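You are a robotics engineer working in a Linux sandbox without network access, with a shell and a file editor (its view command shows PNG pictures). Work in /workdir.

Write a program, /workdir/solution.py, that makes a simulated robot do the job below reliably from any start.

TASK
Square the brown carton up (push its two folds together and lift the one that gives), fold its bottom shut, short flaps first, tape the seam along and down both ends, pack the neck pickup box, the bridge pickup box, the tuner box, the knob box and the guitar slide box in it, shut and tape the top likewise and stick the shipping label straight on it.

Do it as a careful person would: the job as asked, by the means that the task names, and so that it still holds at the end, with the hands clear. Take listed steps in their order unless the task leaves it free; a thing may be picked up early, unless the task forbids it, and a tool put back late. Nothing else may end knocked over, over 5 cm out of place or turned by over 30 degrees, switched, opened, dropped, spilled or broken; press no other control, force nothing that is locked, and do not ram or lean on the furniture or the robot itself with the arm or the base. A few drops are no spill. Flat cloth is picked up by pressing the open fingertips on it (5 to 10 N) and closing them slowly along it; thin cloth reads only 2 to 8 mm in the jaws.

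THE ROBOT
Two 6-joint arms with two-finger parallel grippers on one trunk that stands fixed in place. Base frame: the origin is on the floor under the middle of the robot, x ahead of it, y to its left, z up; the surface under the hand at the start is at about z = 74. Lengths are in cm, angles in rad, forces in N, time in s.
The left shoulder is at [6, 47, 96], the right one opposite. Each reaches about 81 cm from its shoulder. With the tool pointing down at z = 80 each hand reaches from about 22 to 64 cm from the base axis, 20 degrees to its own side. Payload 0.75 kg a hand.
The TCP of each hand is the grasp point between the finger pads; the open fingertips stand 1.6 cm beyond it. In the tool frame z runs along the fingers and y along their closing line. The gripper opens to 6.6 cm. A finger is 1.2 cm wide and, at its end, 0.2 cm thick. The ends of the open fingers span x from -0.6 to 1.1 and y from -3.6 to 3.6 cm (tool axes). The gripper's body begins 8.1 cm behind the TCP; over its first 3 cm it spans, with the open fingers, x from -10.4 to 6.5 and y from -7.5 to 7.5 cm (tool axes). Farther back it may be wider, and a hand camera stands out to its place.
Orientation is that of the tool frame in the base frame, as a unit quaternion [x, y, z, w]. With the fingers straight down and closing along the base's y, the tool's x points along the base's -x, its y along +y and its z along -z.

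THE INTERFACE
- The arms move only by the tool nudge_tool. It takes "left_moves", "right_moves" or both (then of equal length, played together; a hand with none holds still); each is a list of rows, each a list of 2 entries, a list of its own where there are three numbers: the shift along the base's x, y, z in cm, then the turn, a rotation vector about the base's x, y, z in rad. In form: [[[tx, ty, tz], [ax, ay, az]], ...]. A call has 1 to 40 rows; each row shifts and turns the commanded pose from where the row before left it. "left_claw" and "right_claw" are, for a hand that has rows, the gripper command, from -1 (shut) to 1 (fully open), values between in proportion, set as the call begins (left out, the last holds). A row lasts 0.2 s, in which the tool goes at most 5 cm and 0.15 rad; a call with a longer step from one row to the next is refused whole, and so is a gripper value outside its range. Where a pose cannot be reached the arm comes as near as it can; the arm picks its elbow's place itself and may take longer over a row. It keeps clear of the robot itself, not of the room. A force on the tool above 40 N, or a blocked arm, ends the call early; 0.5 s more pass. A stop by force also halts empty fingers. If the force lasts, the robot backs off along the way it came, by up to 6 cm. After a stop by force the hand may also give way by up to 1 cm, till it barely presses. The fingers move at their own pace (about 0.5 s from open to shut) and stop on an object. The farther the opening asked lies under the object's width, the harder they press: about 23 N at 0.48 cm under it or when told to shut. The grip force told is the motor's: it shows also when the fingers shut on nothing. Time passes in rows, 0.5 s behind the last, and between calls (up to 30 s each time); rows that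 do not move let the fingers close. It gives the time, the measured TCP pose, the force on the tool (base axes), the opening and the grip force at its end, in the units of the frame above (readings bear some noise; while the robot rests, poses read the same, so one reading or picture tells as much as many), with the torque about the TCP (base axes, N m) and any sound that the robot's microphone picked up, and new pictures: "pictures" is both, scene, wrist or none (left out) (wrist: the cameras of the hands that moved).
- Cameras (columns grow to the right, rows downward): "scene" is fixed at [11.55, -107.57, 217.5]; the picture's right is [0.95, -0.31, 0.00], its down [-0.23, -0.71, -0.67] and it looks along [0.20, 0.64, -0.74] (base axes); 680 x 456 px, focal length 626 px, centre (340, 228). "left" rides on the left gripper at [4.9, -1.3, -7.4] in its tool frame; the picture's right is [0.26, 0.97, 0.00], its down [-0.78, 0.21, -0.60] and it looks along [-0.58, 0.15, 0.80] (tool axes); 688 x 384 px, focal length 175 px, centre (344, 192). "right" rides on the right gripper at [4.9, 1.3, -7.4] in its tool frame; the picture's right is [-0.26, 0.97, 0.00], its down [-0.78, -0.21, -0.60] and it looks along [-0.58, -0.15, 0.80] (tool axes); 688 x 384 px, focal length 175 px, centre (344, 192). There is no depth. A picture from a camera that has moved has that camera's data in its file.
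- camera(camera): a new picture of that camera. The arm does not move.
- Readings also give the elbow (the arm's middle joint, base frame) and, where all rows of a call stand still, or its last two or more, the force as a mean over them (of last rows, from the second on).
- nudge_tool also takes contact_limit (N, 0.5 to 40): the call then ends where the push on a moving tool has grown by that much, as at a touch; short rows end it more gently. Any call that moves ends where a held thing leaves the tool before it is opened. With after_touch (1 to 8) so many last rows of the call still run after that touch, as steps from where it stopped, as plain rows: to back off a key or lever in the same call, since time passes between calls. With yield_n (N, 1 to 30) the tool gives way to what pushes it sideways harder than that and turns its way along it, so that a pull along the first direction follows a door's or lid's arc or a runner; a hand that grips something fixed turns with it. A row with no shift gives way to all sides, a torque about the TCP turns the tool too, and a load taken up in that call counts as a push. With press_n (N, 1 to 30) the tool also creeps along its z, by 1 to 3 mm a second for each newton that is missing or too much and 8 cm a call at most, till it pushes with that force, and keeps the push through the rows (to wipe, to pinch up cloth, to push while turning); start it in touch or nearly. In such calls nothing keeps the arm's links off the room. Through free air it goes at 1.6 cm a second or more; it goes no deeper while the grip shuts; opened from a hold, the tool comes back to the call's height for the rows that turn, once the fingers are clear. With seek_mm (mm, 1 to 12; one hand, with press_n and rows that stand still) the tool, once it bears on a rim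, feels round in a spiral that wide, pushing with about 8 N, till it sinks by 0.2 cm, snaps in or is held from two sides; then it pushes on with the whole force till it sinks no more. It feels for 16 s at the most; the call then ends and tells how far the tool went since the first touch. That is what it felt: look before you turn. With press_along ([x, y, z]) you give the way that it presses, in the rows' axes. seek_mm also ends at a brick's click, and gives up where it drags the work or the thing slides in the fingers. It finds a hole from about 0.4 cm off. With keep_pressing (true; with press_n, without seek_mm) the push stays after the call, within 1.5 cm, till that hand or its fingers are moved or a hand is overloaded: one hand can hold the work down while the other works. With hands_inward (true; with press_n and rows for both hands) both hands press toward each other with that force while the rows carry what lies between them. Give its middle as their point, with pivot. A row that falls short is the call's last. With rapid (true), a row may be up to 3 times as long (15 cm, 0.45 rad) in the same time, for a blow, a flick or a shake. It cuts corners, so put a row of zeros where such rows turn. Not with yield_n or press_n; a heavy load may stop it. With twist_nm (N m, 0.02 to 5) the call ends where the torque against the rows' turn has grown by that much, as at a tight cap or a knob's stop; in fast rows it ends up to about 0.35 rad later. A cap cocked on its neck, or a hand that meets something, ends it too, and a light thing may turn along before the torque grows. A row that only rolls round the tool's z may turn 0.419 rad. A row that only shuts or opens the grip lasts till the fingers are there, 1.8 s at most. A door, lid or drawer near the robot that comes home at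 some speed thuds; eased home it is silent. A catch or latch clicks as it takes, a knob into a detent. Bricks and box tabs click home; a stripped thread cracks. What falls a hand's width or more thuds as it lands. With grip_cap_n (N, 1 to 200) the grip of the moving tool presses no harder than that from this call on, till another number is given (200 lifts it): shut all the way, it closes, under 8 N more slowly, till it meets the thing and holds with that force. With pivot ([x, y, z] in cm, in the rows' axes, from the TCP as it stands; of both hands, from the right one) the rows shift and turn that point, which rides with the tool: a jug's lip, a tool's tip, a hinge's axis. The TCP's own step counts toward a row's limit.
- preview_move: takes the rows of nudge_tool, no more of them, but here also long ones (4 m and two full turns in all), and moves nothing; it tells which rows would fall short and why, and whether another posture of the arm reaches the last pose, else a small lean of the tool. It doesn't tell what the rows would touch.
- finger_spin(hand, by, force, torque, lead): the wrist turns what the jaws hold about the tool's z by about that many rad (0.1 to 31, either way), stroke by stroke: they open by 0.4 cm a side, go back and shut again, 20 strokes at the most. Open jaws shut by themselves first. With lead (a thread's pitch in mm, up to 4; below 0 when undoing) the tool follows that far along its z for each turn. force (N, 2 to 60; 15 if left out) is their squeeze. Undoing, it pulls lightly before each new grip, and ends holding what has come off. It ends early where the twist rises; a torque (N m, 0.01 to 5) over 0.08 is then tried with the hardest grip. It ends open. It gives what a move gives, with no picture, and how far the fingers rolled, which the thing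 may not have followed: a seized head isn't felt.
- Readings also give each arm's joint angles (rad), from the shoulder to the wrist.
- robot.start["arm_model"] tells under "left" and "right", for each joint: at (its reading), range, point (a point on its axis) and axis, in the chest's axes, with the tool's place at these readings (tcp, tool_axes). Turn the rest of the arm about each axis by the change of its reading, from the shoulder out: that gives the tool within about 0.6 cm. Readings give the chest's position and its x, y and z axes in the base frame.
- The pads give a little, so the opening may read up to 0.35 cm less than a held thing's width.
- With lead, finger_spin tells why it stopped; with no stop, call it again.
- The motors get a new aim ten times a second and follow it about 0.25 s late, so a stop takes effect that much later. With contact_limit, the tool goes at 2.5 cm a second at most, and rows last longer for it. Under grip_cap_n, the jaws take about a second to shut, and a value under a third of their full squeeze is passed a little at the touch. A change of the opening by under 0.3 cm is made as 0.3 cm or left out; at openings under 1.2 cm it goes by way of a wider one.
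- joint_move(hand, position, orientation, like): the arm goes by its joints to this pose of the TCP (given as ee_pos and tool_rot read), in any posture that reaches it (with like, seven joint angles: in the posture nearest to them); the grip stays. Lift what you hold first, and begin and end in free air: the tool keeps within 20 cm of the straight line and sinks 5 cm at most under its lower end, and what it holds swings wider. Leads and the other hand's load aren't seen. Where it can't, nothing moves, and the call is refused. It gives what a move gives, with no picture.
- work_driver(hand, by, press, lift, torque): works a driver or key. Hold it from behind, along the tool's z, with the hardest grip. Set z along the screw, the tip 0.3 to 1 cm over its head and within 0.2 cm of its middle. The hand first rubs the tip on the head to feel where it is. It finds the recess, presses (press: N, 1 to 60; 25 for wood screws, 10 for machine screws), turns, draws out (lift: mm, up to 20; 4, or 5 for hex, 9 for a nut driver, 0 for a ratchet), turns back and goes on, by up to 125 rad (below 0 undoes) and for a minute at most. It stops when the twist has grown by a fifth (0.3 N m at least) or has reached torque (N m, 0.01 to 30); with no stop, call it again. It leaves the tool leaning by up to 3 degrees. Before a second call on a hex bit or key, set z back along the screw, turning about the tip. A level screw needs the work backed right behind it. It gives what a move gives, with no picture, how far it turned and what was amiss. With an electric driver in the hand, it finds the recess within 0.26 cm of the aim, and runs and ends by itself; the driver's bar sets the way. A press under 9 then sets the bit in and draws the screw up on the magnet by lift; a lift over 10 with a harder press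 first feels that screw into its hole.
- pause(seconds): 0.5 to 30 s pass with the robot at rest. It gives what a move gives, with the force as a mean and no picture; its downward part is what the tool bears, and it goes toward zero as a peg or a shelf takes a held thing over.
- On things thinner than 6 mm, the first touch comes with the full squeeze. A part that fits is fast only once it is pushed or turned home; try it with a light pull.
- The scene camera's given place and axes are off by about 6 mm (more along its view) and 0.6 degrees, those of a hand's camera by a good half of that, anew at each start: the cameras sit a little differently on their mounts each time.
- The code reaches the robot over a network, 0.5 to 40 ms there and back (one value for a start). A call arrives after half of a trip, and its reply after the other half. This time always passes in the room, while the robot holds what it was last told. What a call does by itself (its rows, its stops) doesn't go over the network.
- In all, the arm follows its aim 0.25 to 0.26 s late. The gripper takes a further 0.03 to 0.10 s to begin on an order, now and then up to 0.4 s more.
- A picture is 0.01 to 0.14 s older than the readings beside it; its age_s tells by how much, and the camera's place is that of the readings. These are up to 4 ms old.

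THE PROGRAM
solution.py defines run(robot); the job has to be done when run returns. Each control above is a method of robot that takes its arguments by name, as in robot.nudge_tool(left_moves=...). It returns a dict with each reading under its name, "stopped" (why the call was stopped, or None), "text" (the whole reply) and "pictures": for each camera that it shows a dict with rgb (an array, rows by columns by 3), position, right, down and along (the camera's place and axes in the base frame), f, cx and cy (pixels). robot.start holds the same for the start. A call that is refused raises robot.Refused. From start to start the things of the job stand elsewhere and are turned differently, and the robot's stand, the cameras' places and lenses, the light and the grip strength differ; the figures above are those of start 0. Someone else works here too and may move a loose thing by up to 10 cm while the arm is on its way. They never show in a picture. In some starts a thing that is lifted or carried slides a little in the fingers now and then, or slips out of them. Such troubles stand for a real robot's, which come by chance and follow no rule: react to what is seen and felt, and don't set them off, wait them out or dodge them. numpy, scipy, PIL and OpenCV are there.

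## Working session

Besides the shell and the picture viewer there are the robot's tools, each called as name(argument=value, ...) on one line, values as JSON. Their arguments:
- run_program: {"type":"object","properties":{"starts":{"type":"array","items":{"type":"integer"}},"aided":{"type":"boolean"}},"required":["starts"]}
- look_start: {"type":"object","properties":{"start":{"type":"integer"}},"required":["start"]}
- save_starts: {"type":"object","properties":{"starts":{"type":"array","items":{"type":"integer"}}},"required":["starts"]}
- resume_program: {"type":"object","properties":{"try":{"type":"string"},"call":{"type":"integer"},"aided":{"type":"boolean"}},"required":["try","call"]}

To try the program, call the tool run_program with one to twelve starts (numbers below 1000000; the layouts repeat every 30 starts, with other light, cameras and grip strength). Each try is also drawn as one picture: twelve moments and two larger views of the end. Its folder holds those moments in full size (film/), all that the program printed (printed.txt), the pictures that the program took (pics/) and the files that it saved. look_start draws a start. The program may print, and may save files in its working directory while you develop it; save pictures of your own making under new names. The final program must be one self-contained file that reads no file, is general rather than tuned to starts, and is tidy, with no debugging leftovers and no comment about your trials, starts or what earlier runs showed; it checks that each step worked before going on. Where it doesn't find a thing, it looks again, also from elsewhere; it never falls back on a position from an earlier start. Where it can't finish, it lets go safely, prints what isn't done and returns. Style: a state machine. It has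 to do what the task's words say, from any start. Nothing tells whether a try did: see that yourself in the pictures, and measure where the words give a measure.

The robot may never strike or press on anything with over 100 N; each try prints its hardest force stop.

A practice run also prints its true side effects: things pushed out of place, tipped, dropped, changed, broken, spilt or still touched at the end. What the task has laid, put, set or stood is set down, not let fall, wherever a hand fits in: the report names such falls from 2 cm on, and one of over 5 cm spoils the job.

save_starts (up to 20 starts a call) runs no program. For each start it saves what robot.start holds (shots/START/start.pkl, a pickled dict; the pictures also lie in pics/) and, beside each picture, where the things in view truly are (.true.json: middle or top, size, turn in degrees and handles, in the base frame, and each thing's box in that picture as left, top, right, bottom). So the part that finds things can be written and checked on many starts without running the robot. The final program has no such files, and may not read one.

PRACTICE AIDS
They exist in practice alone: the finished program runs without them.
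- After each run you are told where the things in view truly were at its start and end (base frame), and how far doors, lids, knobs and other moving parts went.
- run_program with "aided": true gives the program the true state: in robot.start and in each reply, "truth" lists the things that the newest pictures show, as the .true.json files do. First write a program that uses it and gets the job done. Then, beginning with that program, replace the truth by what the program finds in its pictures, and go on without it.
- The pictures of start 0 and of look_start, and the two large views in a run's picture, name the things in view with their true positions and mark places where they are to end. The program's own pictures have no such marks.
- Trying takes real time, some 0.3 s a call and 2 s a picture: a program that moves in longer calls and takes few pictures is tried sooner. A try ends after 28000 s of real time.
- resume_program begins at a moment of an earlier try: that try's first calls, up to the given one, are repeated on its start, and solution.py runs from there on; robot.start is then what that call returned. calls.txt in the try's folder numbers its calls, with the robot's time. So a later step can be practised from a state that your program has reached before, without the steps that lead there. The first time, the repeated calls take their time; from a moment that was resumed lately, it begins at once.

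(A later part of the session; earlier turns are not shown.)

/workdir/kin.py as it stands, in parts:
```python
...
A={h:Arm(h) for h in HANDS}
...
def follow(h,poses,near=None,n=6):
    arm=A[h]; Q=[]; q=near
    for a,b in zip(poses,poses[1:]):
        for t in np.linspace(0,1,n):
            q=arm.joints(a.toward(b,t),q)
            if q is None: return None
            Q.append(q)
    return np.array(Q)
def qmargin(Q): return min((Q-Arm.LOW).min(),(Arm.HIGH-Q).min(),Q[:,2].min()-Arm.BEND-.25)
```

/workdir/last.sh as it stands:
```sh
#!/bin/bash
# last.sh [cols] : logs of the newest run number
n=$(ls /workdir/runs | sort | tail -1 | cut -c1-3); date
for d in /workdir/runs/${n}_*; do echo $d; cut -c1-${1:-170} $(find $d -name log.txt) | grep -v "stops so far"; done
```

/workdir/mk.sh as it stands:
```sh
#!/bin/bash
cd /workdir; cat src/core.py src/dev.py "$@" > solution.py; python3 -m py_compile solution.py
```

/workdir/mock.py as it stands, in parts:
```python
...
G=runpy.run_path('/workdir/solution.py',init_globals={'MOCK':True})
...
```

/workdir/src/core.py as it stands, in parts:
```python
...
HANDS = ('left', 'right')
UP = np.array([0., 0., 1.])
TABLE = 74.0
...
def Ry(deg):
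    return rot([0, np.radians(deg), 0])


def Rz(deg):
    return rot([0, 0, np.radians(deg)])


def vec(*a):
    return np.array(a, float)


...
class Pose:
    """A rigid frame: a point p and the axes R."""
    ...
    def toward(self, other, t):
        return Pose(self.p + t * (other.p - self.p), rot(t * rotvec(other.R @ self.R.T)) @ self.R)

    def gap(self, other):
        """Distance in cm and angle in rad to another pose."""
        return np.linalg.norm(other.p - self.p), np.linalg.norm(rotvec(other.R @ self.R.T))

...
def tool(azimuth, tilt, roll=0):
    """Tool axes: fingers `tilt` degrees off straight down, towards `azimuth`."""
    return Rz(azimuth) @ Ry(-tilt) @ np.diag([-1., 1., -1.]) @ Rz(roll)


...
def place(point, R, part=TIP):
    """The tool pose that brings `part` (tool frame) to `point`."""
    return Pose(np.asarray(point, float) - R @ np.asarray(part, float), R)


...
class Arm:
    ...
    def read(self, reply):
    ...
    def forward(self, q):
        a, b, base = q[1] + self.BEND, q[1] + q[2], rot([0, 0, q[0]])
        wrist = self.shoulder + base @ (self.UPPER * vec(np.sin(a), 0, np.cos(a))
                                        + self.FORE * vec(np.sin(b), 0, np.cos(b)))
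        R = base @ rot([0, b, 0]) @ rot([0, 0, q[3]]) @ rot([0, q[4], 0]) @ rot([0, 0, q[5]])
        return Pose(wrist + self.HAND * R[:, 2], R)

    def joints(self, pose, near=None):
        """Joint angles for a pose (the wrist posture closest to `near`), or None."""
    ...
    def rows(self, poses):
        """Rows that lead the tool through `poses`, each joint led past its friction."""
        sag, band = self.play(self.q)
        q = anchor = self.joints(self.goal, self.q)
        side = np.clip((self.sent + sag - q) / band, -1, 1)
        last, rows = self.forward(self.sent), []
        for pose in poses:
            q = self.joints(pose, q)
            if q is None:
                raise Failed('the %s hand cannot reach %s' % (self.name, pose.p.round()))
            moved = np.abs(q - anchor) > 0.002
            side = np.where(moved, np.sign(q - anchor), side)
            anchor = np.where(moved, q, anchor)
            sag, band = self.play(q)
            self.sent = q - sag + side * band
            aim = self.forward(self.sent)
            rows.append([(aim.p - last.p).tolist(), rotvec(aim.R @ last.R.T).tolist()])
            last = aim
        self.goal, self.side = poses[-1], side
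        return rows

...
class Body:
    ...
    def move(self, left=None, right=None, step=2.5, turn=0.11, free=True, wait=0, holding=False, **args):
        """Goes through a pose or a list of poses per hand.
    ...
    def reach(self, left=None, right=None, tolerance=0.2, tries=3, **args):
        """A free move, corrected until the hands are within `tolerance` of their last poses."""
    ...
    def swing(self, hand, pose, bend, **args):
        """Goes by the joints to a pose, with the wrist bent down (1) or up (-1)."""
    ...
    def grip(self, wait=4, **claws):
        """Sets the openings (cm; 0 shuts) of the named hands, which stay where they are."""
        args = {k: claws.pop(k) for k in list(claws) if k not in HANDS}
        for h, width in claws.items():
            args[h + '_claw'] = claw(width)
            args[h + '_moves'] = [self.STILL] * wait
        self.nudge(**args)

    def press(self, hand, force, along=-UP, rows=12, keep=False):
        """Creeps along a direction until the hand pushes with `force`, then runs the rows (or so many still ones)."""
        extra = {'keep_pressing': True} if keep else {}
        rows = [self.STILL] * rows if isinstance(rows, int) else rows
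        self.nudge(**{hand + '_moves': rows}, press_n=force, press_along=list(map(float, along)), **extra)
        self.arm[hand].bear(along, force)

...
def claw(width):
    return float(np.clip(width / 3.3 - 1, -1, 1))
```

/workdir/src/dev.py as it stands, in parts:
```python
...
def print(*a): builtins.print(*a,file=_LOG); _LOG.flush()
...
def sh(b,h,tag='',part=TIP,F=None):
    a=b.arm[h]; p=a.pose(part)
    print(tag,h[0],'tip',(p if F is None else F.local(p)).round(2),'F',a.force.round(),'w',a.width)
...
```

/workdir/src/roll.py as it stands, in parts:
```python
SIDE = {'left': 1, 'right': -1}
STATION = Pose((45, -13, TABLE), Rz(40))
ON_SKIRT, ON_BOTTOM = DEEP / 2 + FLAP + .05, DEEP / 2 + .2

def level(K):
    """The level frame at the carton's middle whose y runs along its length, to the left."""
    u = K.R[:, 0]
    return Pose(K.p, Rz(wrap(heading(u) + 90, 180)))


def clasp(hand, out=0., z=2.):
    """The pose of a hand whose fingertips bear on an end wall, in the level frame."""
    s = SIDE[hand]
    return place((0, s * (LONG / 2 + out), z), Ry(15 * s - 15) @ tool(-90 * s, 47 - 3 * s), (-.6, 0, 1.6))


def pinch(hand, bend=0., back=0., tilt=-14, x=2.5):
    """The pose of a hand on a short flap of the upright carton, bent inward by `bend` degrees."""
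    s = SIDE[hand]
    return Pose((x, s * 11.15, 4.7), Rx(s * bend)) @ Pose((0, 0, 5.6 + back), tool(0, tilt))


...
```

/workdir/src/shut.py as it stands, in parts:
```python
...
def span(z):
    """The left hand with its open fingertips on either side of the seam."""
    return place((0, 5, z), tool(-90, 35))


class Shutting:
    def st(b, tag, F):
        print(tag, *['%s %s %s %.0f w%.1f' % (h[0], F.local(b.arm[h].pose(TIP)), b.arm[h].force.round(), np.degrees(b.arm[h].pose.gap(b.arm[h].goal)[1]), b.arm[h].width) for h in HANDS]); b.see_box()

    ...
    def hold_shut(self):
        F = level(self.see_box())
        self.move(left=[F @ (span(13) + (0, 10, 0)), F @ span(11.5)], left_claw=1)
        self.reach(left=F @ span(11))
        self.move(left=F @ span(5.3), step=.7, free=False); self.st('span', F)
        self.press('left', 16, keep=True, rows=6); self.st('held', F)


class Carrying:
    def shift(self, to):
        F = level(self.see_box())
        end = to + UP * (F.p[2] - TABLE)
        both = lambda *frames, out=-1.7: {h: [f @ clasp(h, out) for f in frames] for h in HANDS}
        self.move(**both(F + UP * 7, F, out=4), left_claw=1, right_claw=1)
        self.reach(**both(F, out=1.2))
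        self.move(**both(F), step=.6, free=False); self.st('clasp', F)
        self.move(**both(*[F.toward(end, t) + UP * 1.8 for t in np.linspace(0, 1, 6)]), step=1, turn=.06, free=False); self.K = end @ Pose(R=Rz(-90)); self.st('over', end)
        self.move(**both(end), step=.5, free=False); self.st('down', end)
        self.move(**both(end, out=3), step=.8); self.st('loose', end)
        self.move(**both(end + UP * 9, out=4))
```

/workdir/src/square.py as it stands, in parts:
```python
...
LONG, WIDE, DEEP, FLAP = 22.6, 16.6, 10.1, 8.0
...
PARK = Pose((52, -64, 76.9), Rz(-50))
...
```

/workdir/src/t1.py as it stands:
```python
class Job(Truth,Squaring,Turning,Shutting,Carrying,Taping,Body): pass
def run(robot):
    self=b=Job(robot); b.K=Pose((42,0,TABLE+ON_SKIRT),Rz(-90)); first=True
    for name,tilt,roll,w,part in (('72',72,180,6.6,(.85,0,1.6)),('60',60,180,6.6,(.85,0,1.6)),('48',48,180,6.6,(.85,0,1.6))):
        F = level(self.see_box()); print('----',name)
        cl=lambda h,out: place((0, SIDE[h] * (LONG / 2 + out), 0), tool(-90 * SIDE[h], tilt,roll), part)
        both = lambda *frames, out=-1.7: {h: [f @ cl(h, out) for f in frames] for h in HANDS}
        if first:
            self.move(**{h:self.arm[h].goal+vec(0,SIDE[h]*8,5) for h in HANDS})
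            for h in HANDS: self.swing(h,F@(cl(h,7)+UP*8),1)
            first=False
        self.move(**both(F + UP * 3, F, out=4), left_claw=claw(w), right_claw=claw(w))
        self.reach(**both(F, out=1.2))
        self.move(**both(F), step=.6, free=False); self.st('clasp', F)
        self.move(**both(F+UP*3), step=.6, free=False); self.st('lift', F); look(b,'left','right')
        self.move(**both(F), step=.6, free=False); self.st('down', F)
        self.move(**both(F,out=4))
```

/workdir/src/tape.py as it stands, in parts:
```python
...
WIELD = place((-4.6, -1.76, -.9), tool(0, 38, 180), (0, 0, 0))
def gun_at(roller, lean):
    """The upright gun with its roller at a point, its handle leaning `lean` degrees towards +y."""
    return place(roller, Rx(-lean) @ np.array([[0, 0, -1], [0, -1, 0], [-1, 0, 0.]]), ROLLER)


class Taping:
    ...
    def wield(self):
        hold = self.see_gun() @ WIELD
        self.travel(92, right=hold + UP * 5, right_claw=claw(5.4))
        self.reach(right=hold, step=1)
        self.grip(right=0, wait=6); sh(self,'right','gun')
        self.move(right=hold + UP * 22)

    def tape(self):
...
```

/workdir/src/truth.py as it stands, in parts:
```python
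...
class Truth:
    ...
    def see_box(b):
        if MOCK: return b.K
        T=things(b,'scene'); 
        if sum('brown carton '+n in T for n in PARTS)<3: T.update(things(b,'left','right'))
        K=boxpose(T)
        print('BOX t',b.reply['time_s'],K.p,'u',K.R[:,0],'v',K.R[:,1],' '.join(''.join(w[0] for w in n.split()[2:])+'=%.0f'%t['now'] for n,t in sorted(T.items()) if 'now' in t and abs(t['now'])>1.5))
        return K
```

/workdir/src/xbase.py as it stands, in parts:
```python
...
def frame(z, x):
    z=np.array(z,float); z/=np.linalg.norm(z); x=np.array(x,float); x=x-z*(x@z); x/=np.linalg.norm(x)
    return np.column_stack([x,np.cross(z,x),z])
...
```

resume_program(try="081_start7", call=115, aided=true)

```text
start 7: the program crashed; ended at 181 s after 4 calls; force stops 0; side effects: none; picture: runs/085_start7/film.png
truly, at the start (base frame, cm): neck pickup box middle [34.3, 33.8, 75.8], turned -113.0 degrees; brown carton inside top [44.3, 14.0, 82.3], turned -90.0 degrees; bridge pickup box middle [49.5, 39.4, 75.8], turned 130.0 degrees; tuner box middle [37.9, 51.3, 75.7], turned 65.0 degrees; knob box middle [52.6, 52.6, 75.3], turned -135.0 degrees; guitar slide box middle [56.0, -43.1, 75.5], turned 74.0 degrees; shipping label middle [59.3, 38.0, 81.5], turned -90.0 degrees; brown carton back bottom flap middle [39.7, -2.0, 75.1], turned to 0.0 degrees (shut 90.0, open 0.0); brown carton right bottom flap middle [40.1, -5.0, 74.5], turned to -0.0 degrees (shut 90.0, open 0.0); brown carton front bottom flap middle [39.7, 14.0, 74.2], turned to 0.0 degrees (shut 90.0, open 0.0); brown carton left bottom flap middle [40.1, 17.0, 74.8], turned to 0.0 degrees (shut 90.0, open 0.0); brown carton back wall middle [48.8, -2.0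, 75.1], turned to 178.0 degrees (shut 90.0, open 0.0); brown carton right wall middle [48.8, -5.0, 74.5], turned to 2.0 degrees (shut 90.0, open 0.0); brown carton left wall middle [48.8, 17.0, 74.8], turned to 2.0 degrees (shut 90.0, open 0.0); brown carton back top flap middle [57.9, -2.0, 75.1], turned to 0.0 degrees (shut 90.0, open 0.0); brown carton right top flap middle [57.5, -5.0, 74.5], turned to -0.0 degrees (shut 90.0, open 0.0)
truly, at the end (base frame, cm): brown carton middle [33.9, -0.5, 87.1], turned -95.0 degrees; brown carton inside top [42.0, -1.2, 91.6], turned -95.0 degrees; bridge pickup box middle [49.5, 39.4, 75.8], turned 130.0 degrees; tuner box middle [37.9, 51.3, 75.7], turned 65.0 degrees; knob box middle [52.6, 52.6, 75.3], turned -135.0 degrees; guitar slide box middle [56.0, -43.1, 75.5], turned 74.0 degrees; shipping label middle [59.3, 38.0, 81.5], turned -90.0 degrees; brown carton left wall middle [43.1, 10.0, 87.1], turned to 90.1 degrees (shut 90.0, open 0.0); brown carton left bottom flap middle [42.7, 5.9, 92.0], turned to 87.4 degrees (shut 90.0, open 0.0); brown carton right bottom flap middle [41.4, -8.3, 92.0], turned to 87.1 degrees (shut 90.0, open 0.0); brown carton front bottom flap middle [36.9, -0.7, 94.9], turned to 48.2 degrees (shut 90.0, open 0.0); brown carton back bottom flap middle [47.0, -1.6, 94.7], turned to 52.1 degrees (shut 90.0, open 0.0); brown carton right wall middle [41.1, -12.3, 87.1], turned to 90.1 degrees (shut 90.0, open 0.0); brown carton back wall middle [50.2, -1.9, 87.1], turned to 89.9 degrees (shut 90.0, open 0.0); brown carton front top flap middle [34.0, -0.5, 78.0], turned to 1.9 degrees (shut 90.0, open 0.0); brown carton back top flap middle [50.1, -1.9, 78.0], turned to 1.5 degrees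 (shut 90.0, open 0.0)
truly, parts that move: brown carton back bottom flap turns from 90 (shut) to 0 (open) degrees: 0 at the start, 0 to 52.1 on the way, 52.1 at the end; brown carton right bottom flap turns from 90 (shut) to 0 (open) degrees: -0 at the start, -0 to 87.1 on the way, 87.1 at the end; brown carton front bottom flap turns from 90 (shut) to 0 (open) degrees: 0 at the start, 0 to 48.2 on the way, 48.2 at the end; brown carton left bottom flap turns from 90 (shut) to 0 (open) degrees: 0 at the start, 0 to 87.4 on the way, 87.4 at the end; brown carton back wall turns from 90 (shut) to 0 (open) degrees: 178 at the start, 89.9 to 178 on the way, 89.9 at the end; brown carton right wall turns from 90 (shut) to 0 (open) degrees: 2 at the start, 2 to 90.1 on the way, 90.1 at the end; brown carton left wall turns from 90 (shut) to 0 (open) degrees: 2 at the start, 2 to 90.1 on the way, 90.1 at the end; brown carton back top flap turns from 90 (shut) to 0 (open) degrees: 0 at the start, 0 to 1.5 on the way, 1.5 at the end
Traceback (most recent call last):
  File "solution.py", line 676, in run
    for h in HANDS: self.swing(h,F@(cl(h,7)+UP*8),1)
                    ~~~~~~~~~~^^^^^^^^^^^^^^^^^^^^^^
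  File "solution.py", line 292, in swing
    self.move(**{hand: [arm.forward(a + (b - a) * t) for a, b in zip(stations, stations[1:])
    ~~~~~~~~~^^^^^^^^^^^^^^^^^^^^^^^^^^^^^^^^^^^^^^^^^^^^^^^^^^^^^^^^^^^^^^^^^^^^^^^^^^^^^^^
  File "solution.py", line 244, in move
    self.nudge(**{h + '_moves': self.arm[h].rows(p[done:done + 40]) for h, p in dense.items()}, **args)
    ~~~~~~~~~~^^^^^^^^^^^^^^^^^^^^^^^^^^^^^^^^^^^^^^^^^^^^^^^^^^^^^^^^^^^^^^^^^^^^^^^^^^^^^^^^^^^^^^^^^
  File "solution.py", line 223, in nudge
    return self.take(self.robot.nudge_tool(**args))
                     ~~~~~~~~~~~~~~~~~~~~~^^^^^^^^
Refused: row 1 steps farther than a row can; nothing moved
```

```bash
cd /workdir; ./last.sh 130
```

```text
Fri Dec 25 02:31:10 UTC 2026
/workdir/runs/085_start7
BOX t 173.4 [42.06 -1.17 87.12] u [-0.09 -1.    0.  ] v [-0. -0. -1.] bbf=52 bw=90 fbf=48 lbf=87 lw=90 rbf=87 rw=90
---- 72
```

```bash
cd /workdir; python3 - <<'EOF'
s=open('src/core.py').read()
s=s.replace("""            aim = self.forward(self.sent)
            rows.append""","""            aim = self.forward(self.sent)
            aim = last.toward(aim, 1 / max(1, *np.divide(last.gap(aim), (4.9, .148))))
            rows.append""")
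open('src/core.py','w').write(s)
EOF
./mk.sh src/square.py src/truth.py src/roll.py src/shut.py src/tape.py src/t1.py
```

```text
(no output)
```

resume_program(try="081_start7", call=115, aided=true)

```text
start 7: the program ran to its end; ended at 213 s after 41 calls; force stops 0; side effects: none; picture: runs/086_start7/film.png
truly, at the start (base frame, cm): neck pickup box middle [34.3, 33.8, 75.8], turned -113.0 degrees; brown carton inside top [44.3, 14.0, 82.3], turned -90.0 degrees; bridge pickup box middle [49.5, 39.4, 75.8], turned 130.0 degrees; tuner box middle [37.9, 51.3, 75.7], turned 65.0 degrees; knob box middle [52.6, 52.6, 75.3], turned -135.0 degrees; guitar slide box middle [56.0, -43.1, 75.5], turned 74.0 degrees; shipping label middle [59.3, 38.0, 81.5], turned -90.0 degrees; brown carton back bottom flap middle [39.7, -2.0, 75.1], turned to 0.0 degrees (shut 90.0, open 0.0); brown carton right bottom flap middle [40.1, -5.0, 74.5], turned to -0.0 degrees (shut 90.0, open 0.0); brown carton front bottom flap middle [39.7, 14.0, 74.2], turned to 0.0 degrees (shut 90.0, open 0.0); brown carton left bottom flap middle [40.1, 17.0, 74.8], turned to 0.0 degrees (shut 90.0, open 0.0); brown carton back wall middle [48.8, -2.0, 75.1], turned to 178.0 degrees (shut 90.0, open 0.0); brown carton right wall middle [48.8, -5.0, 74.5], turned to 2.0 degrees (shut 90.0, open 0.0); brown carton left wall middle [48.8, 17.0, 74.8], turned to 2.0 degrees (shut 90.0, open 0.0); brown carton back top flap middle [57.9, -2.0, 75.1], turned to 0.0 degrees (shut 90.0, open 0.0); brown carton right top flap middle [57.5, -5.0, 74.5], turned to -0.0 degrees (shut 90.0, open 0.0)
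truly, at the end (base frame, cm): brown carton middle [34.5, -0.6, 87.1], turned -90.0 degrees; neck pickup box middle [34.3, 33.8, 75.8], turned -113.0 degrees; brown carton inside top [42.7, -0.6, 91.6], turned -90.0 degrees; bridge pickup box middle [49.5, 39.4, 75.8], turned 130.0 degrees; tuner box middle [37.9, 51.3, 75.7], turned 65.0 degrees; knob box middle [52.6, 52.6, 75.3], turned -135.0 degrees; guitar slide box middle [56.0, -43.1, 75.5], turned 74.0 degrees; shipping label middle [59.3, 38.0, 81.5], turned -90.0 degrees; brown carton left wall middle [42.7, 10.5, 87.1], turned to 89.8 degrees (shut 90.0, open 0.0); brown carton right wall middle [42.6, -11.8, 87.1], turned to 89.8 degrees (shut 90.0, open 0.0); brown carton right bottom flap middle [42.6, -7.8, 92.0], turned to 87.3 degrees (shut 90.0, open 0.0); brown carton left bottom flap middle [42.7, 6.5, 92.0], turned to 87.0 degrees (shut 90.0, open 0.0); brown carton left top flap middle [42.7, 10.5, 78.4], turned to 0.0 degrees (shut 90.0, open 0.0); brown carton right top flap middle [42.6, -11.8, 78.4], turned to -0.0 degrees (shut 90.0, open 0.0); brown carton back wall middle [50.9, -0.7, 87.1], turned to 90.2 degrees (shut 90.0, open 0.0); brown carton back bottom flap middle [47.7, -0.7, 94.8], turned to 50.2 degrees (shut 90.0, open 0.0)
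truly, parts that move: brown carton back bottom flap turns from 90 (shut) to 0 (open) degrees: 0 at the start, 0 to 52.1 on the way, 50.2 at the end; brown carton right bottom flap turns from 90 (shut) to 0 (open) degrees: -0 at the start, -0 to 87.3 on the way, 87.3 at the end; brown carton front bottom flap turns from 90 (shut) to 0 (open) degrees: 0 at the start, 0 to 48.2 on the way, 46.9 at the end; brown carton left bottom flap turns from 90 (shut) to 0 (open) degrees: 0 at the start, 0 to 87.4 on the way, 87 at the end; brown carton back wall turns from 90 (shut) to 0 (open) degrees: 178 at the start, 89.9 to 178 on the way, 90.2 at the end; brown carton right wall turns from 90 (shut) to 0 (open) degrees: 2 at the start, 2 to 90.1 on the way, 89.8 at the end; brown carton left wall turns from 90 (shut) to 0 (open) degrees: 2 at the start, 2 to 90.1 on the way, 89.8 at the end; brown carton back top flap turns from 90 (shut) to 0 (open) degrees: 0 at the start, 0 to 0 on the way, 0 at the end
```

```bash
cd /workdir; ./last.sh 130
```

```text
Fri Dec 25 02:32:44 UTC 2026
/workdir/runs/086_start7
BOX t 173.4 [42.06 -1.17 87.12] u [-0.09 -1.    0.  ] v [-0. -0. -1.] bbf=52 bw=90 fbf=48 lbf=87 lw=90 rbf=87 rw=90
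---- 72
clasp l [ 1.45 11.97 -0.73] [-7. 16.  5.] 3 w6.6 r [  1.39 -11.42  -0.58] [-10. -17.   7.] 2 w6.6
BOX t 190.3 [43.26 -0.95 87.13] u [-0.08 -1.   -0.  ] v [-0.  0. -1.] bbf=51 bw=90 lbf=87 lw=90 rbf=87 rw=90
lift l [ 1.54 12.03  1.91] [ 8.  7. -8.] 3 w6.6 r [  1.41 -11.4    2.05] [ 8. -6. -8.] 2 w6.6
BOX t 191.8 [43.32 -0.86 88.75] u [-0.07 -1.   -0.05] v [-0.15  0.06 -0.99] bbf=50 bw=90 fbf=47 lbf=87 lw=90 rbf=87 rw=90
down l [ 1.52 11.98 -0.72] [-6. 13.  5.] 3 w6.6 r [  1.38 -11.35  -0.55] [ -8. -15.   7.] 2 w6.6
BOX t 193.4 [43.31 -0.96 87.11] u [-0.08 -1.   -0.  ] v [-0.  0. -1.] bbf=50 bw=90 lbf=87 lw=90 rbf=87 rw=90
BOX t 194.5 [42.45 -0.95 87.13] u [-0.07 -1.    0.  ] v [-0.  0. -1.] bbf=50 bw=90 lbf=87 lw=90 rbf=87 rw=90
---- 60
clasp l [ 1.4  11.86 -0.89] [-8. 15.  3.] 2 w6.6 r [  1.5  -11.72  -1.07] [ -6. -15.   3.] 2 w6.6
BOX t 199.2 [42.53 -0.85 87.13] u [-0.04 -1.    0.  ] v [-0. -0. -1.] bbf=50 bw=90 lbf=87 lw=90 rbf=87 rw=90
lift l [ 1.45 11.78  1.97] [ 1. 10. -6.] 2 w6.6 r [  1.53 -11.76   1.82] [  1. -11.  -5.] 2 w6.6
BOX t 200.9 [42.52 -0.9  87.15] u [-0.04 -1.   -0.  ] v [ 0.  0. -1.] bbf=50 bw=90 fbf=47 lbf=87 lw=90 rbf=87 rw=90
down l [ 1.38 11.86 -0.71] [3. 9. 3.] 2 w6.6 r [  1.36 -11.74  -1.03] [ 0. -9.  4.] 2 w6.6
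BOX t 202.6 [42.55 -0.85 87.13] u [-0.04 -1.   -0.  ] v [-0.  0. -1.] bbf=50 bw=90 lbf=87 lw=90 rbf=87 rw=90
BOX t 203.8 [42.52 -0.85 87.13] u [-0.04 -1.   -0.  ] v [-0.  0. -1.] bbf=50 bw=90 fbf=47 lbf=87 lw=90 rbf=87 rw=90
---- 48
clasp l [ 0.98 12.   -0.83] [-9. 14.  1.] 2 w6.6 r [  1.41 -11.66  -0.69] [ -7. -14.   2.] 2 w6.6
BOX t 208.3 [42.65 -0.69 87.13] u [-0.01 -1.    0.  ] v [-0. -0. -1.] bbf=50 bw=90 lbf=87 lw=90 rbf=87 rw=90
lift l [ 1.12 12.01  2.06] [ 1.  8. -5.] 2 w6.6 r [  1.35 -11.62   2.15] [ 0. -8. -7.] 2 w6.6
BOX t 209.8 [42.65 -0.65 87.13] u [-0.01 -1.   -0.  ] v [-0.  0. -1.] bbf=50 bw=90 lbf=87 lw=90 rbf=87 rw=90
down l [ 1.06 11.99 -0.74] [1. 7. 4.] 2 w6.6 r [  1.33 -11.68  -0.67] [ 2. -8.  3.] 2 w6.6
BOX t 211.4 [42.71 -0.64 87.13] u [-0.01 -1.    0.  ] v [-0. -0. -1.] bbf=50 bw=90 lbf=87 lw=90 rbf=87 rw=90
```

```bash
cd /workdir; python3 - <<'EOF'
import re
s=open('src/roll.py').read()
a=s.index('def clasp'); b=s.index('def pinch')
s=s[:a]+'''def clasp(hand, out=0., z=2.5, lean=14):
    """The pose of a hand whose pads' ends bear on an end wall, in the level frame."""
    s = SIDE[hand]
    return place((0, s * (LONG / 2 + out), z), tool(-90 * s, 90 - lean))


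'''+s[b:]
s=s.replace("STATION = Pose((45, -13, TABLE), Rz(40))","STATION = Pose((43, -15, TABLE), Rz(38))\nMIDDLE = Pose((42, 0, TABLE))")
open('src/roll.py','w').write(s)
s=open('src/shut.py').read()
a=s.index('class Carrying')
s=s[:a]+'''class Carrying:
    def close_in(self, F, squeeze, **how):
        at = lambda frame, out: {h: frame @ clasp(h, out, **how) for h in HANDS}
        for h, p in at(F, 6).items():
            self.swing(h, p + UP * 7, 1, **{h + '_claw': 1})
        self.reach(**at(F, 1.5))
        self.move(**at(F, -squeeze), step=.6, free=False); self.st('clasp', F)

    def open_out(self, F):
        self.move(**{h: F @ clasp(h, 2) for h in HANDS}, step=.6); self.st('loose', F)
        self.move(**{h: F @ clasp(h, 4, 14, 40) for h in HANDS})

    def shift(self, to, squeeze=1.8):
        F = level(self.see_box())
        end = to + UP * (F.p[2] - TABLE)
        both = lambda *frames: {h: [f @ clasp(h, -squeeze) for f in frames] for h in HANDS}
        self.close_in(F, squeeze)
        self.move(**both(F + UP * 2.5), step=.6, free=False); self.st('lifted', F)
        self.move(**both(*[F.toward(end, t) + UP * 2.5 for t in np.linspace(0, 1, 6)]), step=1, turn=.06, free=False); self.K = end @ Pose(R=Rz(-90)); self.st('over', end)
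        self.move(**both(end), step=.5, free=False); self.st('down', end)
        self.open_out(end)

    def flip(self, to, squeeze=1.8):
        F = level(self.see_box())
        end = to + UP * ON_BOTTOM
        turned = lambda G, a: G @ Pose(R=Ry(180 - a)) @ Pose((0, 0, -2.5))
        both = lambda *steps: {h: [turned(G, a) @ clasp(h, -squeeze, lean=np.interp(a, (0, 90, 180), (-14, -6, 14))) for G, a in steps] for h in HANDS}
        start = F - UP * 2.5
        self.close_in(turned(start, 0), squeeze, lean=-14)
        a, b = (G + UP * (TABLE + 16.5 - G.p[2]) for G in (start, end))
        self.move(**both((a, 0)), step=.8, free=False); self.st('lifted', F)
        self.move(**both(*[(a.toward(b, t), 0) for t in np.linspace(0, 1, 6)]), step=1.2, turn=.06, free=False); self.st('over', end)
        for k in (0, 90):
            self.move(**both(*[(b, k + t) for t in np.linspace(0, 90, 7)]), turn=.07, free=False); self.K = end @ Pose(R=Rz(-90)); self.st('turned', end)
        self.move(**both((end + UP * 4.5, 180)), step=1, free=False); self.st('low', end)
        self.move(**both((end + UP * 2.5, 180)), step=.4, free=False); self.st('down', end)
        self.open_out(end)
'''
open('src/shut.py','w').write(s)
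s=open('src/tape.py').read()
s+='''
    def rest_gun(self, spot):
        hold = spot @ WIELD
        self.swing('right', hold + UP * 22, 1)
        self.reach(right=hold + UP * 2.5)
        self.press('right', 5, rows=16); sh(self,'right','lay')
        self.grip(right=5.4)
        self.move(right=self.right.goal + UP * 12)
'''
open('src/tape.py','w').write(s)
EOF
cat > src/r4.py <<'EOF'
class Job(Truth,Squaring,Turning,Shutting,Carrying,Taping,Body): pass
def run(robot):
    b=Job(robot); b.K=Pose((53,3,82.3),Rz(-90)); b.see_gun=lambda:PARK
    try:
        T=Pose((42,0,TABLE+ON_SKIRT))
        b.K=T@Pose(R=Rz(-90)); b.shift(STATION); b.hold_shut(); b.wield(); b.tape()
        b.move(left=[b.left.goal+UP*4,b.left.goal+vec(-4,14,6)]); b.rest_gun(PARK); b.see_box(); b.flip(MIDDLE); b.see_box()
    except (Failed,AssertionError) as e: print('FAILED',repr(e)); b.see_box()
EOF
./mk.sh src/square.py src/truth.py src/roll.py src/shut.py src/tape.py src/r4.py; LQ="[-0.52,0.2,1.7,-0.95,0.8,1.7]" RQ="[0.52,0.2,1.7,0.95,0.8,-1.7]" python3 mock.py 7
```

```text
FAILED Failed('the right hand cannot reach [ 55. -30.  92.]')
mock: limit left ['shift:617', 'move:245'] [37.53 -2.02 92.86] [-0.96  0.47  1.94 -2.94  0.6   3.01]
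mock: limit left ['shift:618', 'move:245'] [36.14 -6.82 92.53] [-1.13  0.56  1.78 -3.53  0.57  3.43]
mock: limit left ['shift:619', 'open_out:608'] [35.71 -6.19 91.66] [-1.13  0.57  1.82 -3.5   0.62  3.39]
mock: limit left ['shift:619', 'open_out:609'] [33.68 -3.56 93.96] [-1.15  0.41  1.93 -3.61  0.5   3.49]
mock: fast joint left ['shift:619', 'open_out:609'] [33.57 -2.77 98.16] [-1.13  0.28  1.83 -4.59  0.2   4.47]
mock: limit left ['hold_shut:593', 'move:245'] [ 33.35  -2.35 100.91] [-1.12  0.27  1.56 -6.    0.57  5.89]
mock: limit left ['hold_shut:594', 'reach:261'] [ 39.46 -10.26 101.03] [-1.07  0.75  0.71 -6.17  1.06  6.09]
mock: limit left ['hold_shut:594', 'reach:267'] [ 39.52 -10.77  98.12] [-1.07  0.81  0.67 -6.18  1.07  6.1 ]
mock: limit left ['hold_shut:594', 'reach:267'] [ 39.46 -10.26 101.02] [-1.07  0.75  0.71 -6.17  1.06  6.09]
mock: limit left ['hold_shut:594', 'reach:267'] [ 39.52 -10.77  98.12] [-1.07  0.81  0.67 -6.18  1.07  6.1 ]
mock: limit left ['hold_shut:595', 'move:245'] [ 39.52 -10.53  99.01] [-1.07  0.78  0.73 -6.17  1.03  6.09]
mock: limit left ['hold_shut:596', 'press:308'] [ 39.52 -10.38  95.32] [-1.07  0.75  0.9  -6.15  0.87  6.06]
mock: limit left ['tape:681', 'move:245'] [ 39.58 -10.54  99.86] [-1.07  0.72  0.82 -6.16  0.93  6.08]
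mock: limit left ['tape:682', 'press:308'] [44.86 -5.45 95.4 ] [-0.7   0.82  0.99 -7.39  1.02  7.05]
mock: limit left ['move:245', 'nudge:224'] [44.93 -5.53 99.82] [-0.7   0.77  0.94 -7.36  1.05  6.99]
mock: limit left ['flip:627', 'close_in:603'] [ 40.47   9.54 100.55] [-0.52  0.33  1.6  -7.33  1.12  7.19]
mock: limit left ['flip:627', 'close_in:603'] [ 42.29   0.6  109.76] [-0.82  0.36  1.85 -2.82  0.96  4.07]
mock ok 68 calls 163 s
```

```bash
cd /workdir; cat > q.py <<'EOF'
exec(open('/workdir/kin.py').read())
for f in ('square','roll','shut','tape'): exec(open(f'/workdir/src/{f}.py').read())
def reach(h,p): return 60.1-np.linalg.norm(p(0,0,-19.98)-A[h].shoulder)
for x,y,yaw in ((45,-13,40),(43,-15,38),(40,-18,41),(42,-17,30),(42,-20,25),(43,-22,20),(41,-14,35),(42,-16,34)):
    r=[]
    for zc in (ON_SKIRT,ON_BOTTOM):
        F=Pose((x,y,74+zc),Rz(yaw))
        at=lambda y,z,l:F@gun_at(vec(0,y,z),l)@WIELD
        T=[at(-19,10,-45),at(-15.5,.3,-52),at(-12.6,4,-52),at(-9.5,7.4,-15),at(8,6.4,-5),at(12,7.8,35),at(14.4,6.5,56),at(13.2,-1.7,56),at(17,-1,40),at(17,10,35)]
        Q=follow('right',T)
        r.append('tape reach %.1f mar %s'%(min(reach('right',p) for p in T),None if Q is None else round(qmargin(Q),2)))
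        r.append('span %.1f'%min(reach('left',F@span(z)) for z in (5,11)))
        r.append('clasp r %.1f %.1f'%(reach('right',F@clasp('right',0)),reach('right',F@clasp('right',3))))
    print(x,y,yaw,' | '.join(r))
    F=Pose((x,y,87),Rz(yaw))
    print('    ',A['left'].joints(F@clasp('left'),vec(0,0,0,0,-1,0)),A['right'].joints(F@clasp('right')))
F=Pose((42,0,87)); print(A['left'].joints(F@clasp('left'),vec(0,0,0,0,-1,0)),A['right'].joints(F@clasp('right')))
F=Pose((42,0,79)); print(A['left'].joints(F@clasp('left'),vec(0,0,0,0,-1,0)),A['right'].joints(F@clasp('right')))
EOF
python3 q.py
```

```text
45 -13 40 tape reach 0.3 mar 0.08 | span 2.0 | clasp r -0.3 -1.9 | tape reach 2.6 mar 0.27 | span 4.2 | clasp r -0.9 -2.5
     [-1.09  0.56  1.9  -0.35 -0.67  0.22] [ 0.16  1.32  0.35  1.24  2.07 -1.82]
43 -15 38 tape reach 3.1 mar 0.44 | span 1.4 | clasp r 2.9 1.3 | tape reach 5.5 mar 0.38 | span 3.6 | clasp r 2.2 0.6
     [-1.13  0.57  1.87 -0.36 -0.66  0.24] [ 0.12  1.06  0.87  1.12  1.97 -2.09]
40 -18 41 tape reach 3.3 mar 0.46 | span -0.1 | clasp r 4.8 3.0 | tape reach 5.7 mar 0.39 | span 2.0 | clasp r 4.1 2.3
     [-1.26  0.62  1.77 -0.67 -0.67  0.45] [ 0.09  0.98  1.04  1.04  2.   -2.21]
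42 -17 30 tape reach 1.5 mar 0.26 | span 0.4 | clasp r 8.0 6.5 | tape reach 3.4 mar 0.31 | span 2.6 | clasp r 7.2 5.8
     [-1.07  0.59  1.84 -0.03 -0.61  0.02] [ 0.04  0.87  1.27  1.09  1.83 -2.25]
42 -20 25 tape reach 1.6 mar 0.28 | span -2.1 | clasp r 10.4 9.0 | tape reach 3.5 mar 0.31 | span -0.0 | clasp r 9.7 8.2
     [-1.04  0.65  1.71  0.18 -0.55 -0.13] [-0.04  0.79  1.42  1.08  1.79 -2.32]
43 -22 20 tape reach 0.6 mar 0.14 | span -4.4 | clasp r 11.8 10.4 | tape reach 2.5 mar 0.27 | span -2.4 | clasp r 11.0 9.6
     [-0.98  0.71  1.58  0.48 -0.52 -0.37] [-0.11  0.75  1.49  1.09  1.75 -2.35]
41 -14 35 tape reach 1.5 mar 0.27 | span 3.2 | clasp r 6.2 4.8 | tape reach 3.4 mar 0.31 | span 5.5 | clasp r 5.5 4.1
     [-1.13  0.53  1.97 -0.25 -0.69  0.16] [ 0.12  0.92  1.15  1.11  1.86 -2.2 ]
42 -16 34 tape reach 2.8 mar 0.42 | span 1.2 | clasp r 5.9 4.4 | tape reach 4.7 mar 0.36 | span 3.4 | clasp r 5.2 3.7
     [-1.11  0.57  1.87 -0.22 -0.64  0.14] [ 0.08  0.93  1.13  1.09  1.88 -2.2 ]
[-0.39  0.54  1.94  1.41 -1.14 -0.67] [ 0.39  0.54  1.94  1.73  1.14 -2.47]
[-0.39  0.76  1.9   1.34 -1.18 -0.48] [ 0.39  0.76  1.9   1.81  1.18 -2.66]
```

```bash
cd /workdir; python3 - <<'EOF'
s=open('src/roll.py').read()
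s=s.replace("STATION = Pose((43, -15, TABLE), Rz(38))","STATION = Pose((42, -15.5, TABLE), Rz(36))").replace("z=2.5, lean=14","z=HOLD, lean=16").replace("ON_SKIRT, ON_BOTTOM =","HOLD = 3.3\nON_SKIRT, ON_BOTTOM =")
open('src/roll.py','w').write(s)
s=open('src/shut.py').read()
a=s.index('class Carrying')
s=s[:a].replace("""        self.move(left=[F @ (span(13) + (0, 10, 0)), F @ span(11.5)], left_claw=1)
""","""        self.swing('left', F @ (span(14) + (0, 10, 0)), 1, left_claw=1)
        self.move(left=F @ span(11.5))
""").replace("tool(-90, 35))","tool(-90, 38))")+'''class Carrying:
    def close_in(self, at, F, squeeze, left_width):
        """`at(out)` gives the poses of both hands, that far off the end walls."""
        for h, p in at(4).items():
            self.swing(h, p + UP * 5, -SIDE[h], **{h + '_claw': claw(left_width if h == 'left' else 6.6)})
        self.reach(**at(1.5))
        self.move(**at(-squeeze), step=.6, free=False); self.st('clasp', F)

    def open_out(self, F):
        self.move(**{h: F @ clasp(h, 2) for h in HANDS}, step=.6); self.st('loose', F)
        self.move(**{h: F @ clasp(h, 4, 14) for h in HANDS})

    def shift(self, to, squeeze=1.8):
        F = level(self.see_box())
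        end = to + UP * (F.p[2] - TABLE)
        both = lambda *frames: {h: [f @ clasp(h, -squeeze) for f in frames] for h in HANDS}
        self.close_in(lambda out: {h: F @ clasp(h, out) for h in HANDS}, F, squeeze, 6.6)
        self.move(**both(F + UP * 2.5), step=.6, free=False); self.st('lifted', F)
        self.move(**both(*[F.toward(end, t) + UP * 2.5 for t in np.linspace(0, 1, 6)]), step=1, turn=.06, free=False); self.K = end @ Pose(R=Rz(-90)); self.st('over', end)
        self.move(**both(end), step=.5, free=False); self.st('down', end)
        self.open_out(end)

    def flip(self, to, squeeze=1.8):
        F = level(self.see_box())
        start, end = F - UP * (HOLD - 1), to + UP * (ON_BOTTOM + HOLD)

        def pair(G, angle, out=-squeeze):
            lean = np.interp(angle, (0, 90, 180), (-14, -6, 16))
            return {'left': G @ clasp('left', out, 0), 'right': G @ Pose(R=Ry(180 - angle)) @ clasp('right', out, 0, lean)}
        both = lambda *steps: {h: [pair(*a)[h] for a in steps] for h in HANDS}
        self.close_in(lambda out: pair(start, 0, out), F, squeeze, 0)
        a, b = (G + UP * (TABLE + 16.5 - G.p[2]) for G in (start, end))
        self.move(**both((a, 0)), step=.8, free=False); self.st('lifted', F)
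        self.move(**both(*[(a.toward(b, t), 0) for t in np.linspace(0, 1, 6)]), step=1.2, turn=.06, free=False); self.st('over', end)
        for k in (0, 90):
            self.move(**both(*[(b, k + t) for t in np.linspace(0, 90, 7)]), turn=.07, free=False); self.K = end @ Pose(R=Rz(-90)) - UP * HOLD; self.st('turned', end)
        self.move(**both((end + UP * 2, 180)), step=1, free=False); self.st('low', end)
        self.move(**both((end, 180)), step=.4, free=False); self.st('down', end)
        self.open_out(end - UP * HOLD)
'''
open('src/shut.py','w').write(s)
EOF
./mk.sh src/square.py src/truth.py src/roll.py src/shut.py src/tape.py src/r4.py; LQ="[-0.52,0.2,1.7,-0.95,0.8,1.7]" RQ="[0.52,0.2,1.7,0.95,0.8,-1.7]" python3 mock.py 7
```

```text
mock ok 81 calls 194 s
```

resume_program(try="081_start7", call=115, aided=true)

```text
start 7: the program ran to its end; ended at 325 s after 107 calls; force stops 0; side effects: none; picture: runs/087_start7/film.png
truly, at the start (base frame, cm): neck pickup box middle [34.3, 33.8, 75.8], turned -113.0 degrees; brown carton inside top [44.3, 14.0, 82.3], turned -90.0 degrees; bridge pickup box middle [49.5, 39.4, 75.8], turned 130.0 degrees; tuner box middle [37.9, 51.3, 75.7], turned 65.0 degrees; knob box middle [52.6, 52.6, 75.3], turned -135.0 degrees; guitar slide box middle [56.0, -43.1, 75.5], turned 74.0 degrees; shipping label middle [59.3, 38.0, 81.5], turned -90.0 degrees; brown carton back bottom flap middle [39.7, -2.0, 75.1], turned to 0.0 degrees (shut 90.0, open 0.0); brown carton right bottom flap middle [40.1, -5.0, 74.5], turned to -0.0 degrees (shut 90.0, open 0.0); brown carton front bottom flap middle [39.7, 14.0, 74.2], turned to 0.0 degrees (shut 90.0, open 0.0); brown carton left bottom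 flap middle [40.1, 17.0, 74.8], turned to 0.0 degrees (shut 90.0, open 0.0); brown carton back wall middle [48.8, -2.0, 75.1], turned to 178.0 degrees (shut 90.0, open 0.0); brown carton right wall middle [48.8, -5.0, 74.5], turned to 2.0 degrees (shut 90.0, open 0.0); brown carton left wall middle [48.8, 17.0, 74.8], turned to 2.0 degrees (shut 90.0, open 0.0); brown carton back top flap middle [57.9, -2.0, 75.1], turned to 0.0 degrees (shut 90.0, open 0.0); brown carton right top flap middle [57.5, -5.0, 74.5], turned to -0.0 degrees (shut 90.0, open 0.0)
truly, at the end (base frame, cm): brown carton middle [37.7, -26.5, 87.1], turned -51.0 degrees; neck pickup box middle [34.3, 33.8, 75.8], turned -113.0 degrees; brown carton inside top [44.0, -21.3, 91.6], turned -51.0 degrees; bridge pickup box middle [49.5, 39.4, 75.8], turned 130.0 degrees; tuner box middle [37.9, 51.3, 75.7], turned 65.0 degrees; knob box middle [52.6, 52.6, 75.3], turned -135.0 degrees; guitar slide box middle [56.0, -43.1, 75.5], turned 74.0 degrees; shipping label middle [59.3, 38.0, 81.5], turned -90.0 degrees; brown carton left wall middle [37.0, -12.7, 87.1], turned to 89.4 degrees (shut 90.0, open 0.0); brown carton left bottom flap middle [39.6, -15.8, 91.8], turned to 89.8 degrees (shut 90.0, open 0.0); brown carton left top flap middle [37.0, -12.7, 78.4], turned to 0.0 degrees (shut 90.0, open 0.0); red tape gun middle [52.0, -63.6, 76.9], turned -49.0 degrees; brown carton front bottom flap middle [40.8, -23.9, 92.2], turned to 90.1 degrees (shut 90.0, open 0.0); brown carton back bottom flap middle [47.3, -18.8, 92.2], turned to 90.0 degrees (shut 90.0, open 0.0); brown carton back wall middle [50.5, -16.2, 87.1], turned to 90.6 degrees (shut 90.0, open 0.0); brown carton front top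 flap middle [37.8, -26.4, 78.0], turned to 1.3 degrees (shut 90.0, open 0.0)
truly, parts that move: brown carton back bottom flap turns from 90 (shut) to 0 (open) degrees: 0 at the start, 0 to 90.3 on the way, 90 at the end; brown carton right bottom flap turns from 90 (shut) to 0 (open) degrees: -0 at the start, -0 to 90 on the way, 89.8 at the end; brown carton front bottom flap turns from 90 (shut) to 0 (open) degrees: 0 at the start, 0 to 90.2 on the way, 90.1 at the end; brown carton left bottom flap turns from 90 (shut) to 0 (open) degrees: 0 at the start, 0 to 90 on the way, 89.8 at the end; brown carton back wall turns from 90 (shut) to 0 (open) degrees: 178 at the start, 89.9 to 178 on the way, 90.6 at the end; brown carton right wall turns from 90 (shut) to 0 (open) degrees: 2 at the start, 2 to 90.1 on the way, 89.4 at the end; brown carton left wall turns from 90 (shut) to 0 (open) degrees: 2 at the start, 2 to 90.1 on the way, 89.4 at the end; brown carton back top flap turns from 90 (shut) to 0 (open) degrees: 0 at the start, -3.3 to 0 on the way, -0.4 at the end
```

```bash
cd /workdir; ./last.sh 150 | sed 's/ lw=.*//'
```

```text
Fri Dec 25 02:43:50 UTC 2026
/workdir/runs/087_start7
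BOX t 173.4 [42.06 -1.17 87.12] u [-0.09 -1.    0.  ] v [-0. -0. -1.] bbf=52 bw=90 fbf=48 lbf=87
clasp l [ 1.58 11.81  3.24] [-7. 17.  5.] 2 w6.6 r [  1.97 -11.33   3.2 ] [-10. -20.   8.] 3 w6.6
BOX t 185.9 [43.77 -1.   87.1 ] u [-0.08 -1.   -0.  ] v [-0.01  0.   -1.  ] bbf=51 bw=90 fbf=46 lbf=87
lifted l [ 1.72 11.91  5.18] [ 1. 12. -7.] 3 w6.6 r [  1.95 -11.32   5.22] [ -1. -12.  -8.] 3 w6.6
BOX t 187.4 [43.84 -1.05 89.  ] u [-0.09 -1.    0.  ] v [-0.01  0.   -1.  ] bbf=51 fbf=46 lbf=87
over l [0.06 9.73 5.39] [-8. 17.  6.] 2 w6.5 r [ -0.41 -12.86   5.61] [-6. -8.  1.] 4 w6.6
BOX t 192.2 [ 42.77 -17.31  88.17] u [ 0.58 -0.81  0.1 ] v [ 0.07 -0.07 -1.  ] bbf=50 bw=90 fbf=46 ftf=6 lbf=87
down l [-0.32  9.39  4.62] [-4.  7. 13.] 2 w6.6 r [ -0.51 -13.57   3.94] [ 10. -13.   9.] 5 w6.6
BOX t 193.7 [ 42.78 -17.67  87.36] u [ 0.59 -0.81  0.02] v [ 0.01 -0.02 -1.  ] bbf=50 bw=90 fbf=46 ftf=5 lbf=87
loose l [ 0.08 13.32  2.97] [ 5. -9. -6.] 0 w6.6 r [  0.03 -13.33   3.21] [-14.  -1.   2.] 0 w6.6
BOX t 195.8 [ 42.06 -16.05  87.12] u [ 0.6 -0.8  0. ] v [ 0. -0. -1.] bbf=50 bw=90 fbf=46 lbf=87
BOX t 197.4 [ 42.05 -16.06  87.13] u [ 0.6 -0.8  0. ] v [-0. -0. -1.] bbf=50 bw=90 fbf=46 lbf=87
span l [-0.27  4.81  6.84] [ 1. -1. 12.] 2 w6.5 r [  0.25 -14.91  14.35] [ 5.  0. -3.] 0 w6.6
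BOX t 207.2 [ 42.04 -16.05  87.12] u [ 0.6 -0.8  0. ] v [-0. -0. -1.] bbf=80 bw=90 fbf=79 lbf=89
held l [-0.33  4.71  5.95] [-0.  0. 17.] 0 w6.5 r [  0.24 -14.9   14.39] [ 6.  0. -4.] 1 w6.6
BOX t 209.0 [ 42.05 -16.05  87.12] u [ 0.6 -0.8  0. ] v [-0. -0. -1.] bbf=90 bw=90 fbf=89 lbf=90
gun r tip [ 48.37 -62.7   74.87] F [-3.  2.  5.] w 2.22
BOX t 221.3 [ 42.06 -16.07  87.11] u [ 0.6 -0.8 -0. ] v [ 0.  0. -1.] bbf=90 bw=90 fbf=89 lbf=90
up t 226.7 roller [ -0.6  -19.57  10.11] L=-45 F [-15.   4.  -8.] w 2.17 true [  0.74 -20.4   10.09] L=-43
BOX t 226.7 [ 42.06 -16.07  87.11] u [ 0.6 -0.8 -0. ] v [ 0.  0. -1.] bbf=90 bw=90 fbf=90 lbf=90
before t 230.5 roller [ -1.21 -14.58   0.34] L=-52 F [15. -3. -9.] w 2.17 true [  0.53 -15.17   0.64] L=-51
BOX t 230.5 [ 42.06 -16.1   87.11] u [ 0.6 -0.8  0. ] v [ 0. -0. -1.] bbf=90 bw=90 fbf=90 lbf=90
close t 231.3 roller [ -1.65 -12.88  -0.04] L=-52 F [14. -4. -8.] w 2.17 true [  0.14 -13.56   0.24] L=-51
BOX t 231.3 [ 42.06 -16.1   87.11] u [ 0.6 -0.8  0. ] v [ 0. -0. -1.] bbf=90 bw=90 fbf=90 lbf=90
wall t 234.3 roller [ -1.73 -11.96  -0.25] L=-50 F [16. -7. -8.] w 2.17 true [  0.1  -12.6    0.08] L=-49
BOX t 234.3 [ 42.06 -16.1   87.11] u [ 0.6 -0.8  0. ] v [ 0. -0. -1.] bbf=90 bw=90 fbf=90 lbf=90
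  TXT ['heard: rip']
up the wall t 237.2 roller [ -1.4  -11.55   3.3 ] L=-49 F [  5.  -5. -10.] w 2.21 true [  0.37 -12.53   3.01] L=-46
BOX t 237.2 [ 42.06 -16.1   87.11] u [ 0.6 -0.8  0. ] v [ 0. -0. -1.] bbf=90 bw=90 fbf=90 lbf=90
  TXT ['heard: rip']
over t 245.4 roller [-0.96 -5.74  8.67] L=-18 F [13.  2. -1.] w 2.19 true [ 0.59 -6.79  8.68] L=-15
BOX t 245.4 [ 42.06 -16.1   87.13] u [ 0.6 -0.8  0. ] v [ 0. -0. -1.] bbf=90 bw=91 fbf=90 lbf=90
  TXT ['heard: rip']
top t 249.1 roller [-1.03 -7.96  6.29] L=-16 F [10.  0.  3.] w 2.17 true [ 0.26 -8.48  6.61] L=-15
BOX t 249.1 [ 42.05 -16.1   87.12] u [ 0.6 -0.8 -0. ] v [-0. -0. -1.] bbf=90 bw=91 fbf=90 lbf=90
  TXT ['heard: rip, rip, rip']
along t 254.0 roller [-0.72 -2.21  6.34] L=-14 F [6. 1. 5.] w 2.17 true [ 0.44 -2.85  6.61] L=-13
BOX t 254.0 [ 42.06 -16.1   87.13] u [ 0.6 -0.8  0. ] v [ 0. -0. -1.] bbf=90 bw=91 fbf=90 lbf=90
BOX t 257.2 [ 41.55 -16.5   87.13] u [ 0.6 -0.8  0. ] v [ 0. -0. -1.] bbf=90 bw=91 fbf=90 ftf=6 lbf=90
BOX t 260.1 [ 41.37 -16.6   87.11] u [ 0.6 -0.8 -0. ] v [ 0.  0. -1.] bbf=90 bw=91 fbf=90 ftf=7 lbf=90
 l tip [ 7.64  6.13 -2.24] F [4. 1. 3.] w 0.0
  TXT ['heard: rip, rip, rip']
along t 265.1 roller [-0.45  3.88  6.32] L=-12 F [5. 0. 7.] w 2.17 true [0.69 3.2  6.51] L=-10
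BOX t 265.1 [ 41.35 -16.6   87.11] u [ 0.6 -0.8 -0. ] v [ 0.  0. -1.] bbf=90 bw=91 fbf=90 ftf=7 lbf=90
  TXT ['heard: rip']
along t 270.4 roller [-0.2   8.56  6.28] L=-5 F [-2. -5.  4.] w 2.17 true [0.81 7.29 6.48] L=-2
BOX t 270.4 [ 41.33 -16.6   87.11] u [ 0.6 -0.8  0. ] v [ 0.  0. -1.] bbf=90 btf=-3 bw=91 fbf=90 ftf=7 lbf=90
  TXT ['heard: rip']
edge t 278.4 roller [-1.29 13.64  6.69] L=36 F [ -2. -11.  -7.] w 2.17 true [ 0.2  12.61  7.77] L=39
BOX t 278.4 [ 40.79 -17.05  87.13] u [ 0.62 -0.78 -0.  ] v [-0.  0. -1.] bbf=90 btf=-2 bw=91 fbf=90 lbf=90
round t 284.0 roller [-1.08 14.82  2.67] L=56 F [-0.  0. -1.] w 2.17 true [ 0.05 14.34  3.83] L=59
BOX t 284.0 [ 40.76 -17.05  87.14] u [ 0.62 -0.78  0.  ] v [ 0. -0. -1.] bbf=90 btf=-2 bw=91 fbf=90 lbf=90
wall t 288.1 roller [-1.07 10.22  1.65] L=56 F [ 0. 16. -7.] w 2.17 true [0.36 9.72 2.84] L=58
BOX t 288.1 [ 42.54 -19.45  87.13] u [ 0.63 -0.77 -0.  ] v [-0.  0. -1.] bbf=90 bw=91 fbf=90 lbf=90
down t 292.2 roller [-1.24  7.76 -2.69] L=56 F [-0. 13. -8.] w 2.17 true [ 0.18  7.18 -1.35] L=59
BOX t 292.2 [ 44.09 -21.35  87.14] u [ 0.63 -0.78  0.  ] v [ 0. -0. -1.] bbf=90 bw=91 fbf=90 lbf=90
  TXT ['heard: snap']
tip 50 t 295.4 roller [-0.74 14.1  -2.5 ] L=50 F [ -0. -13.  -3.] w 2.17 true [ 0.42 13.31 -1.15] L=53
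BOX t 295.4 [ 44.09 -21.35  87.14] u [ 0.63 -0.78  0.  ] v [ 0. -0. -1.] bbf=90 bw=91 fbf=90 lbf=90
away t 302.3 roller [ -1.12 -18.68   8.4 ] L=-45 F [-12.   3.  -6.] w 2.17 true [ -0.12 -19.41   8.53] L=-43
BOX t 302.3 [ 44.09 -21.35  87.14] u [ 0.63 -0.78  0.  ] v [ 0. -0. -1.] bbf=90 bw=91 fbf=90 lbf=90
lay r tip [ 48.72 -62.53  75.37] F [-7.  1.  6.] w 2.17
BOX t 319.4 [ 44.1  -21.35  87.13] u [ 0.63 -0.78 -0.  ] v [ 0.  0. -1.] bbf=90 bw=91 fbf=90 lbf=90
BOX t 319.4 [ 44.1  -21.35  87.13] u [ 0.63 -0.78 -0.  ] v [ 0.  0. -1.] bbf=90 bw=91 fbf=90 lbf=90
FAILED Failed('the right hand cannot reach [ 55. -34.  90.]')
BOX t 324.9 [ 44.08 -21.35  87.14] u [ 0.63 -0.78  0.  ] v [-0. -0. -1.] bbf=90 bw=91 fbf=90 lbf=90
```

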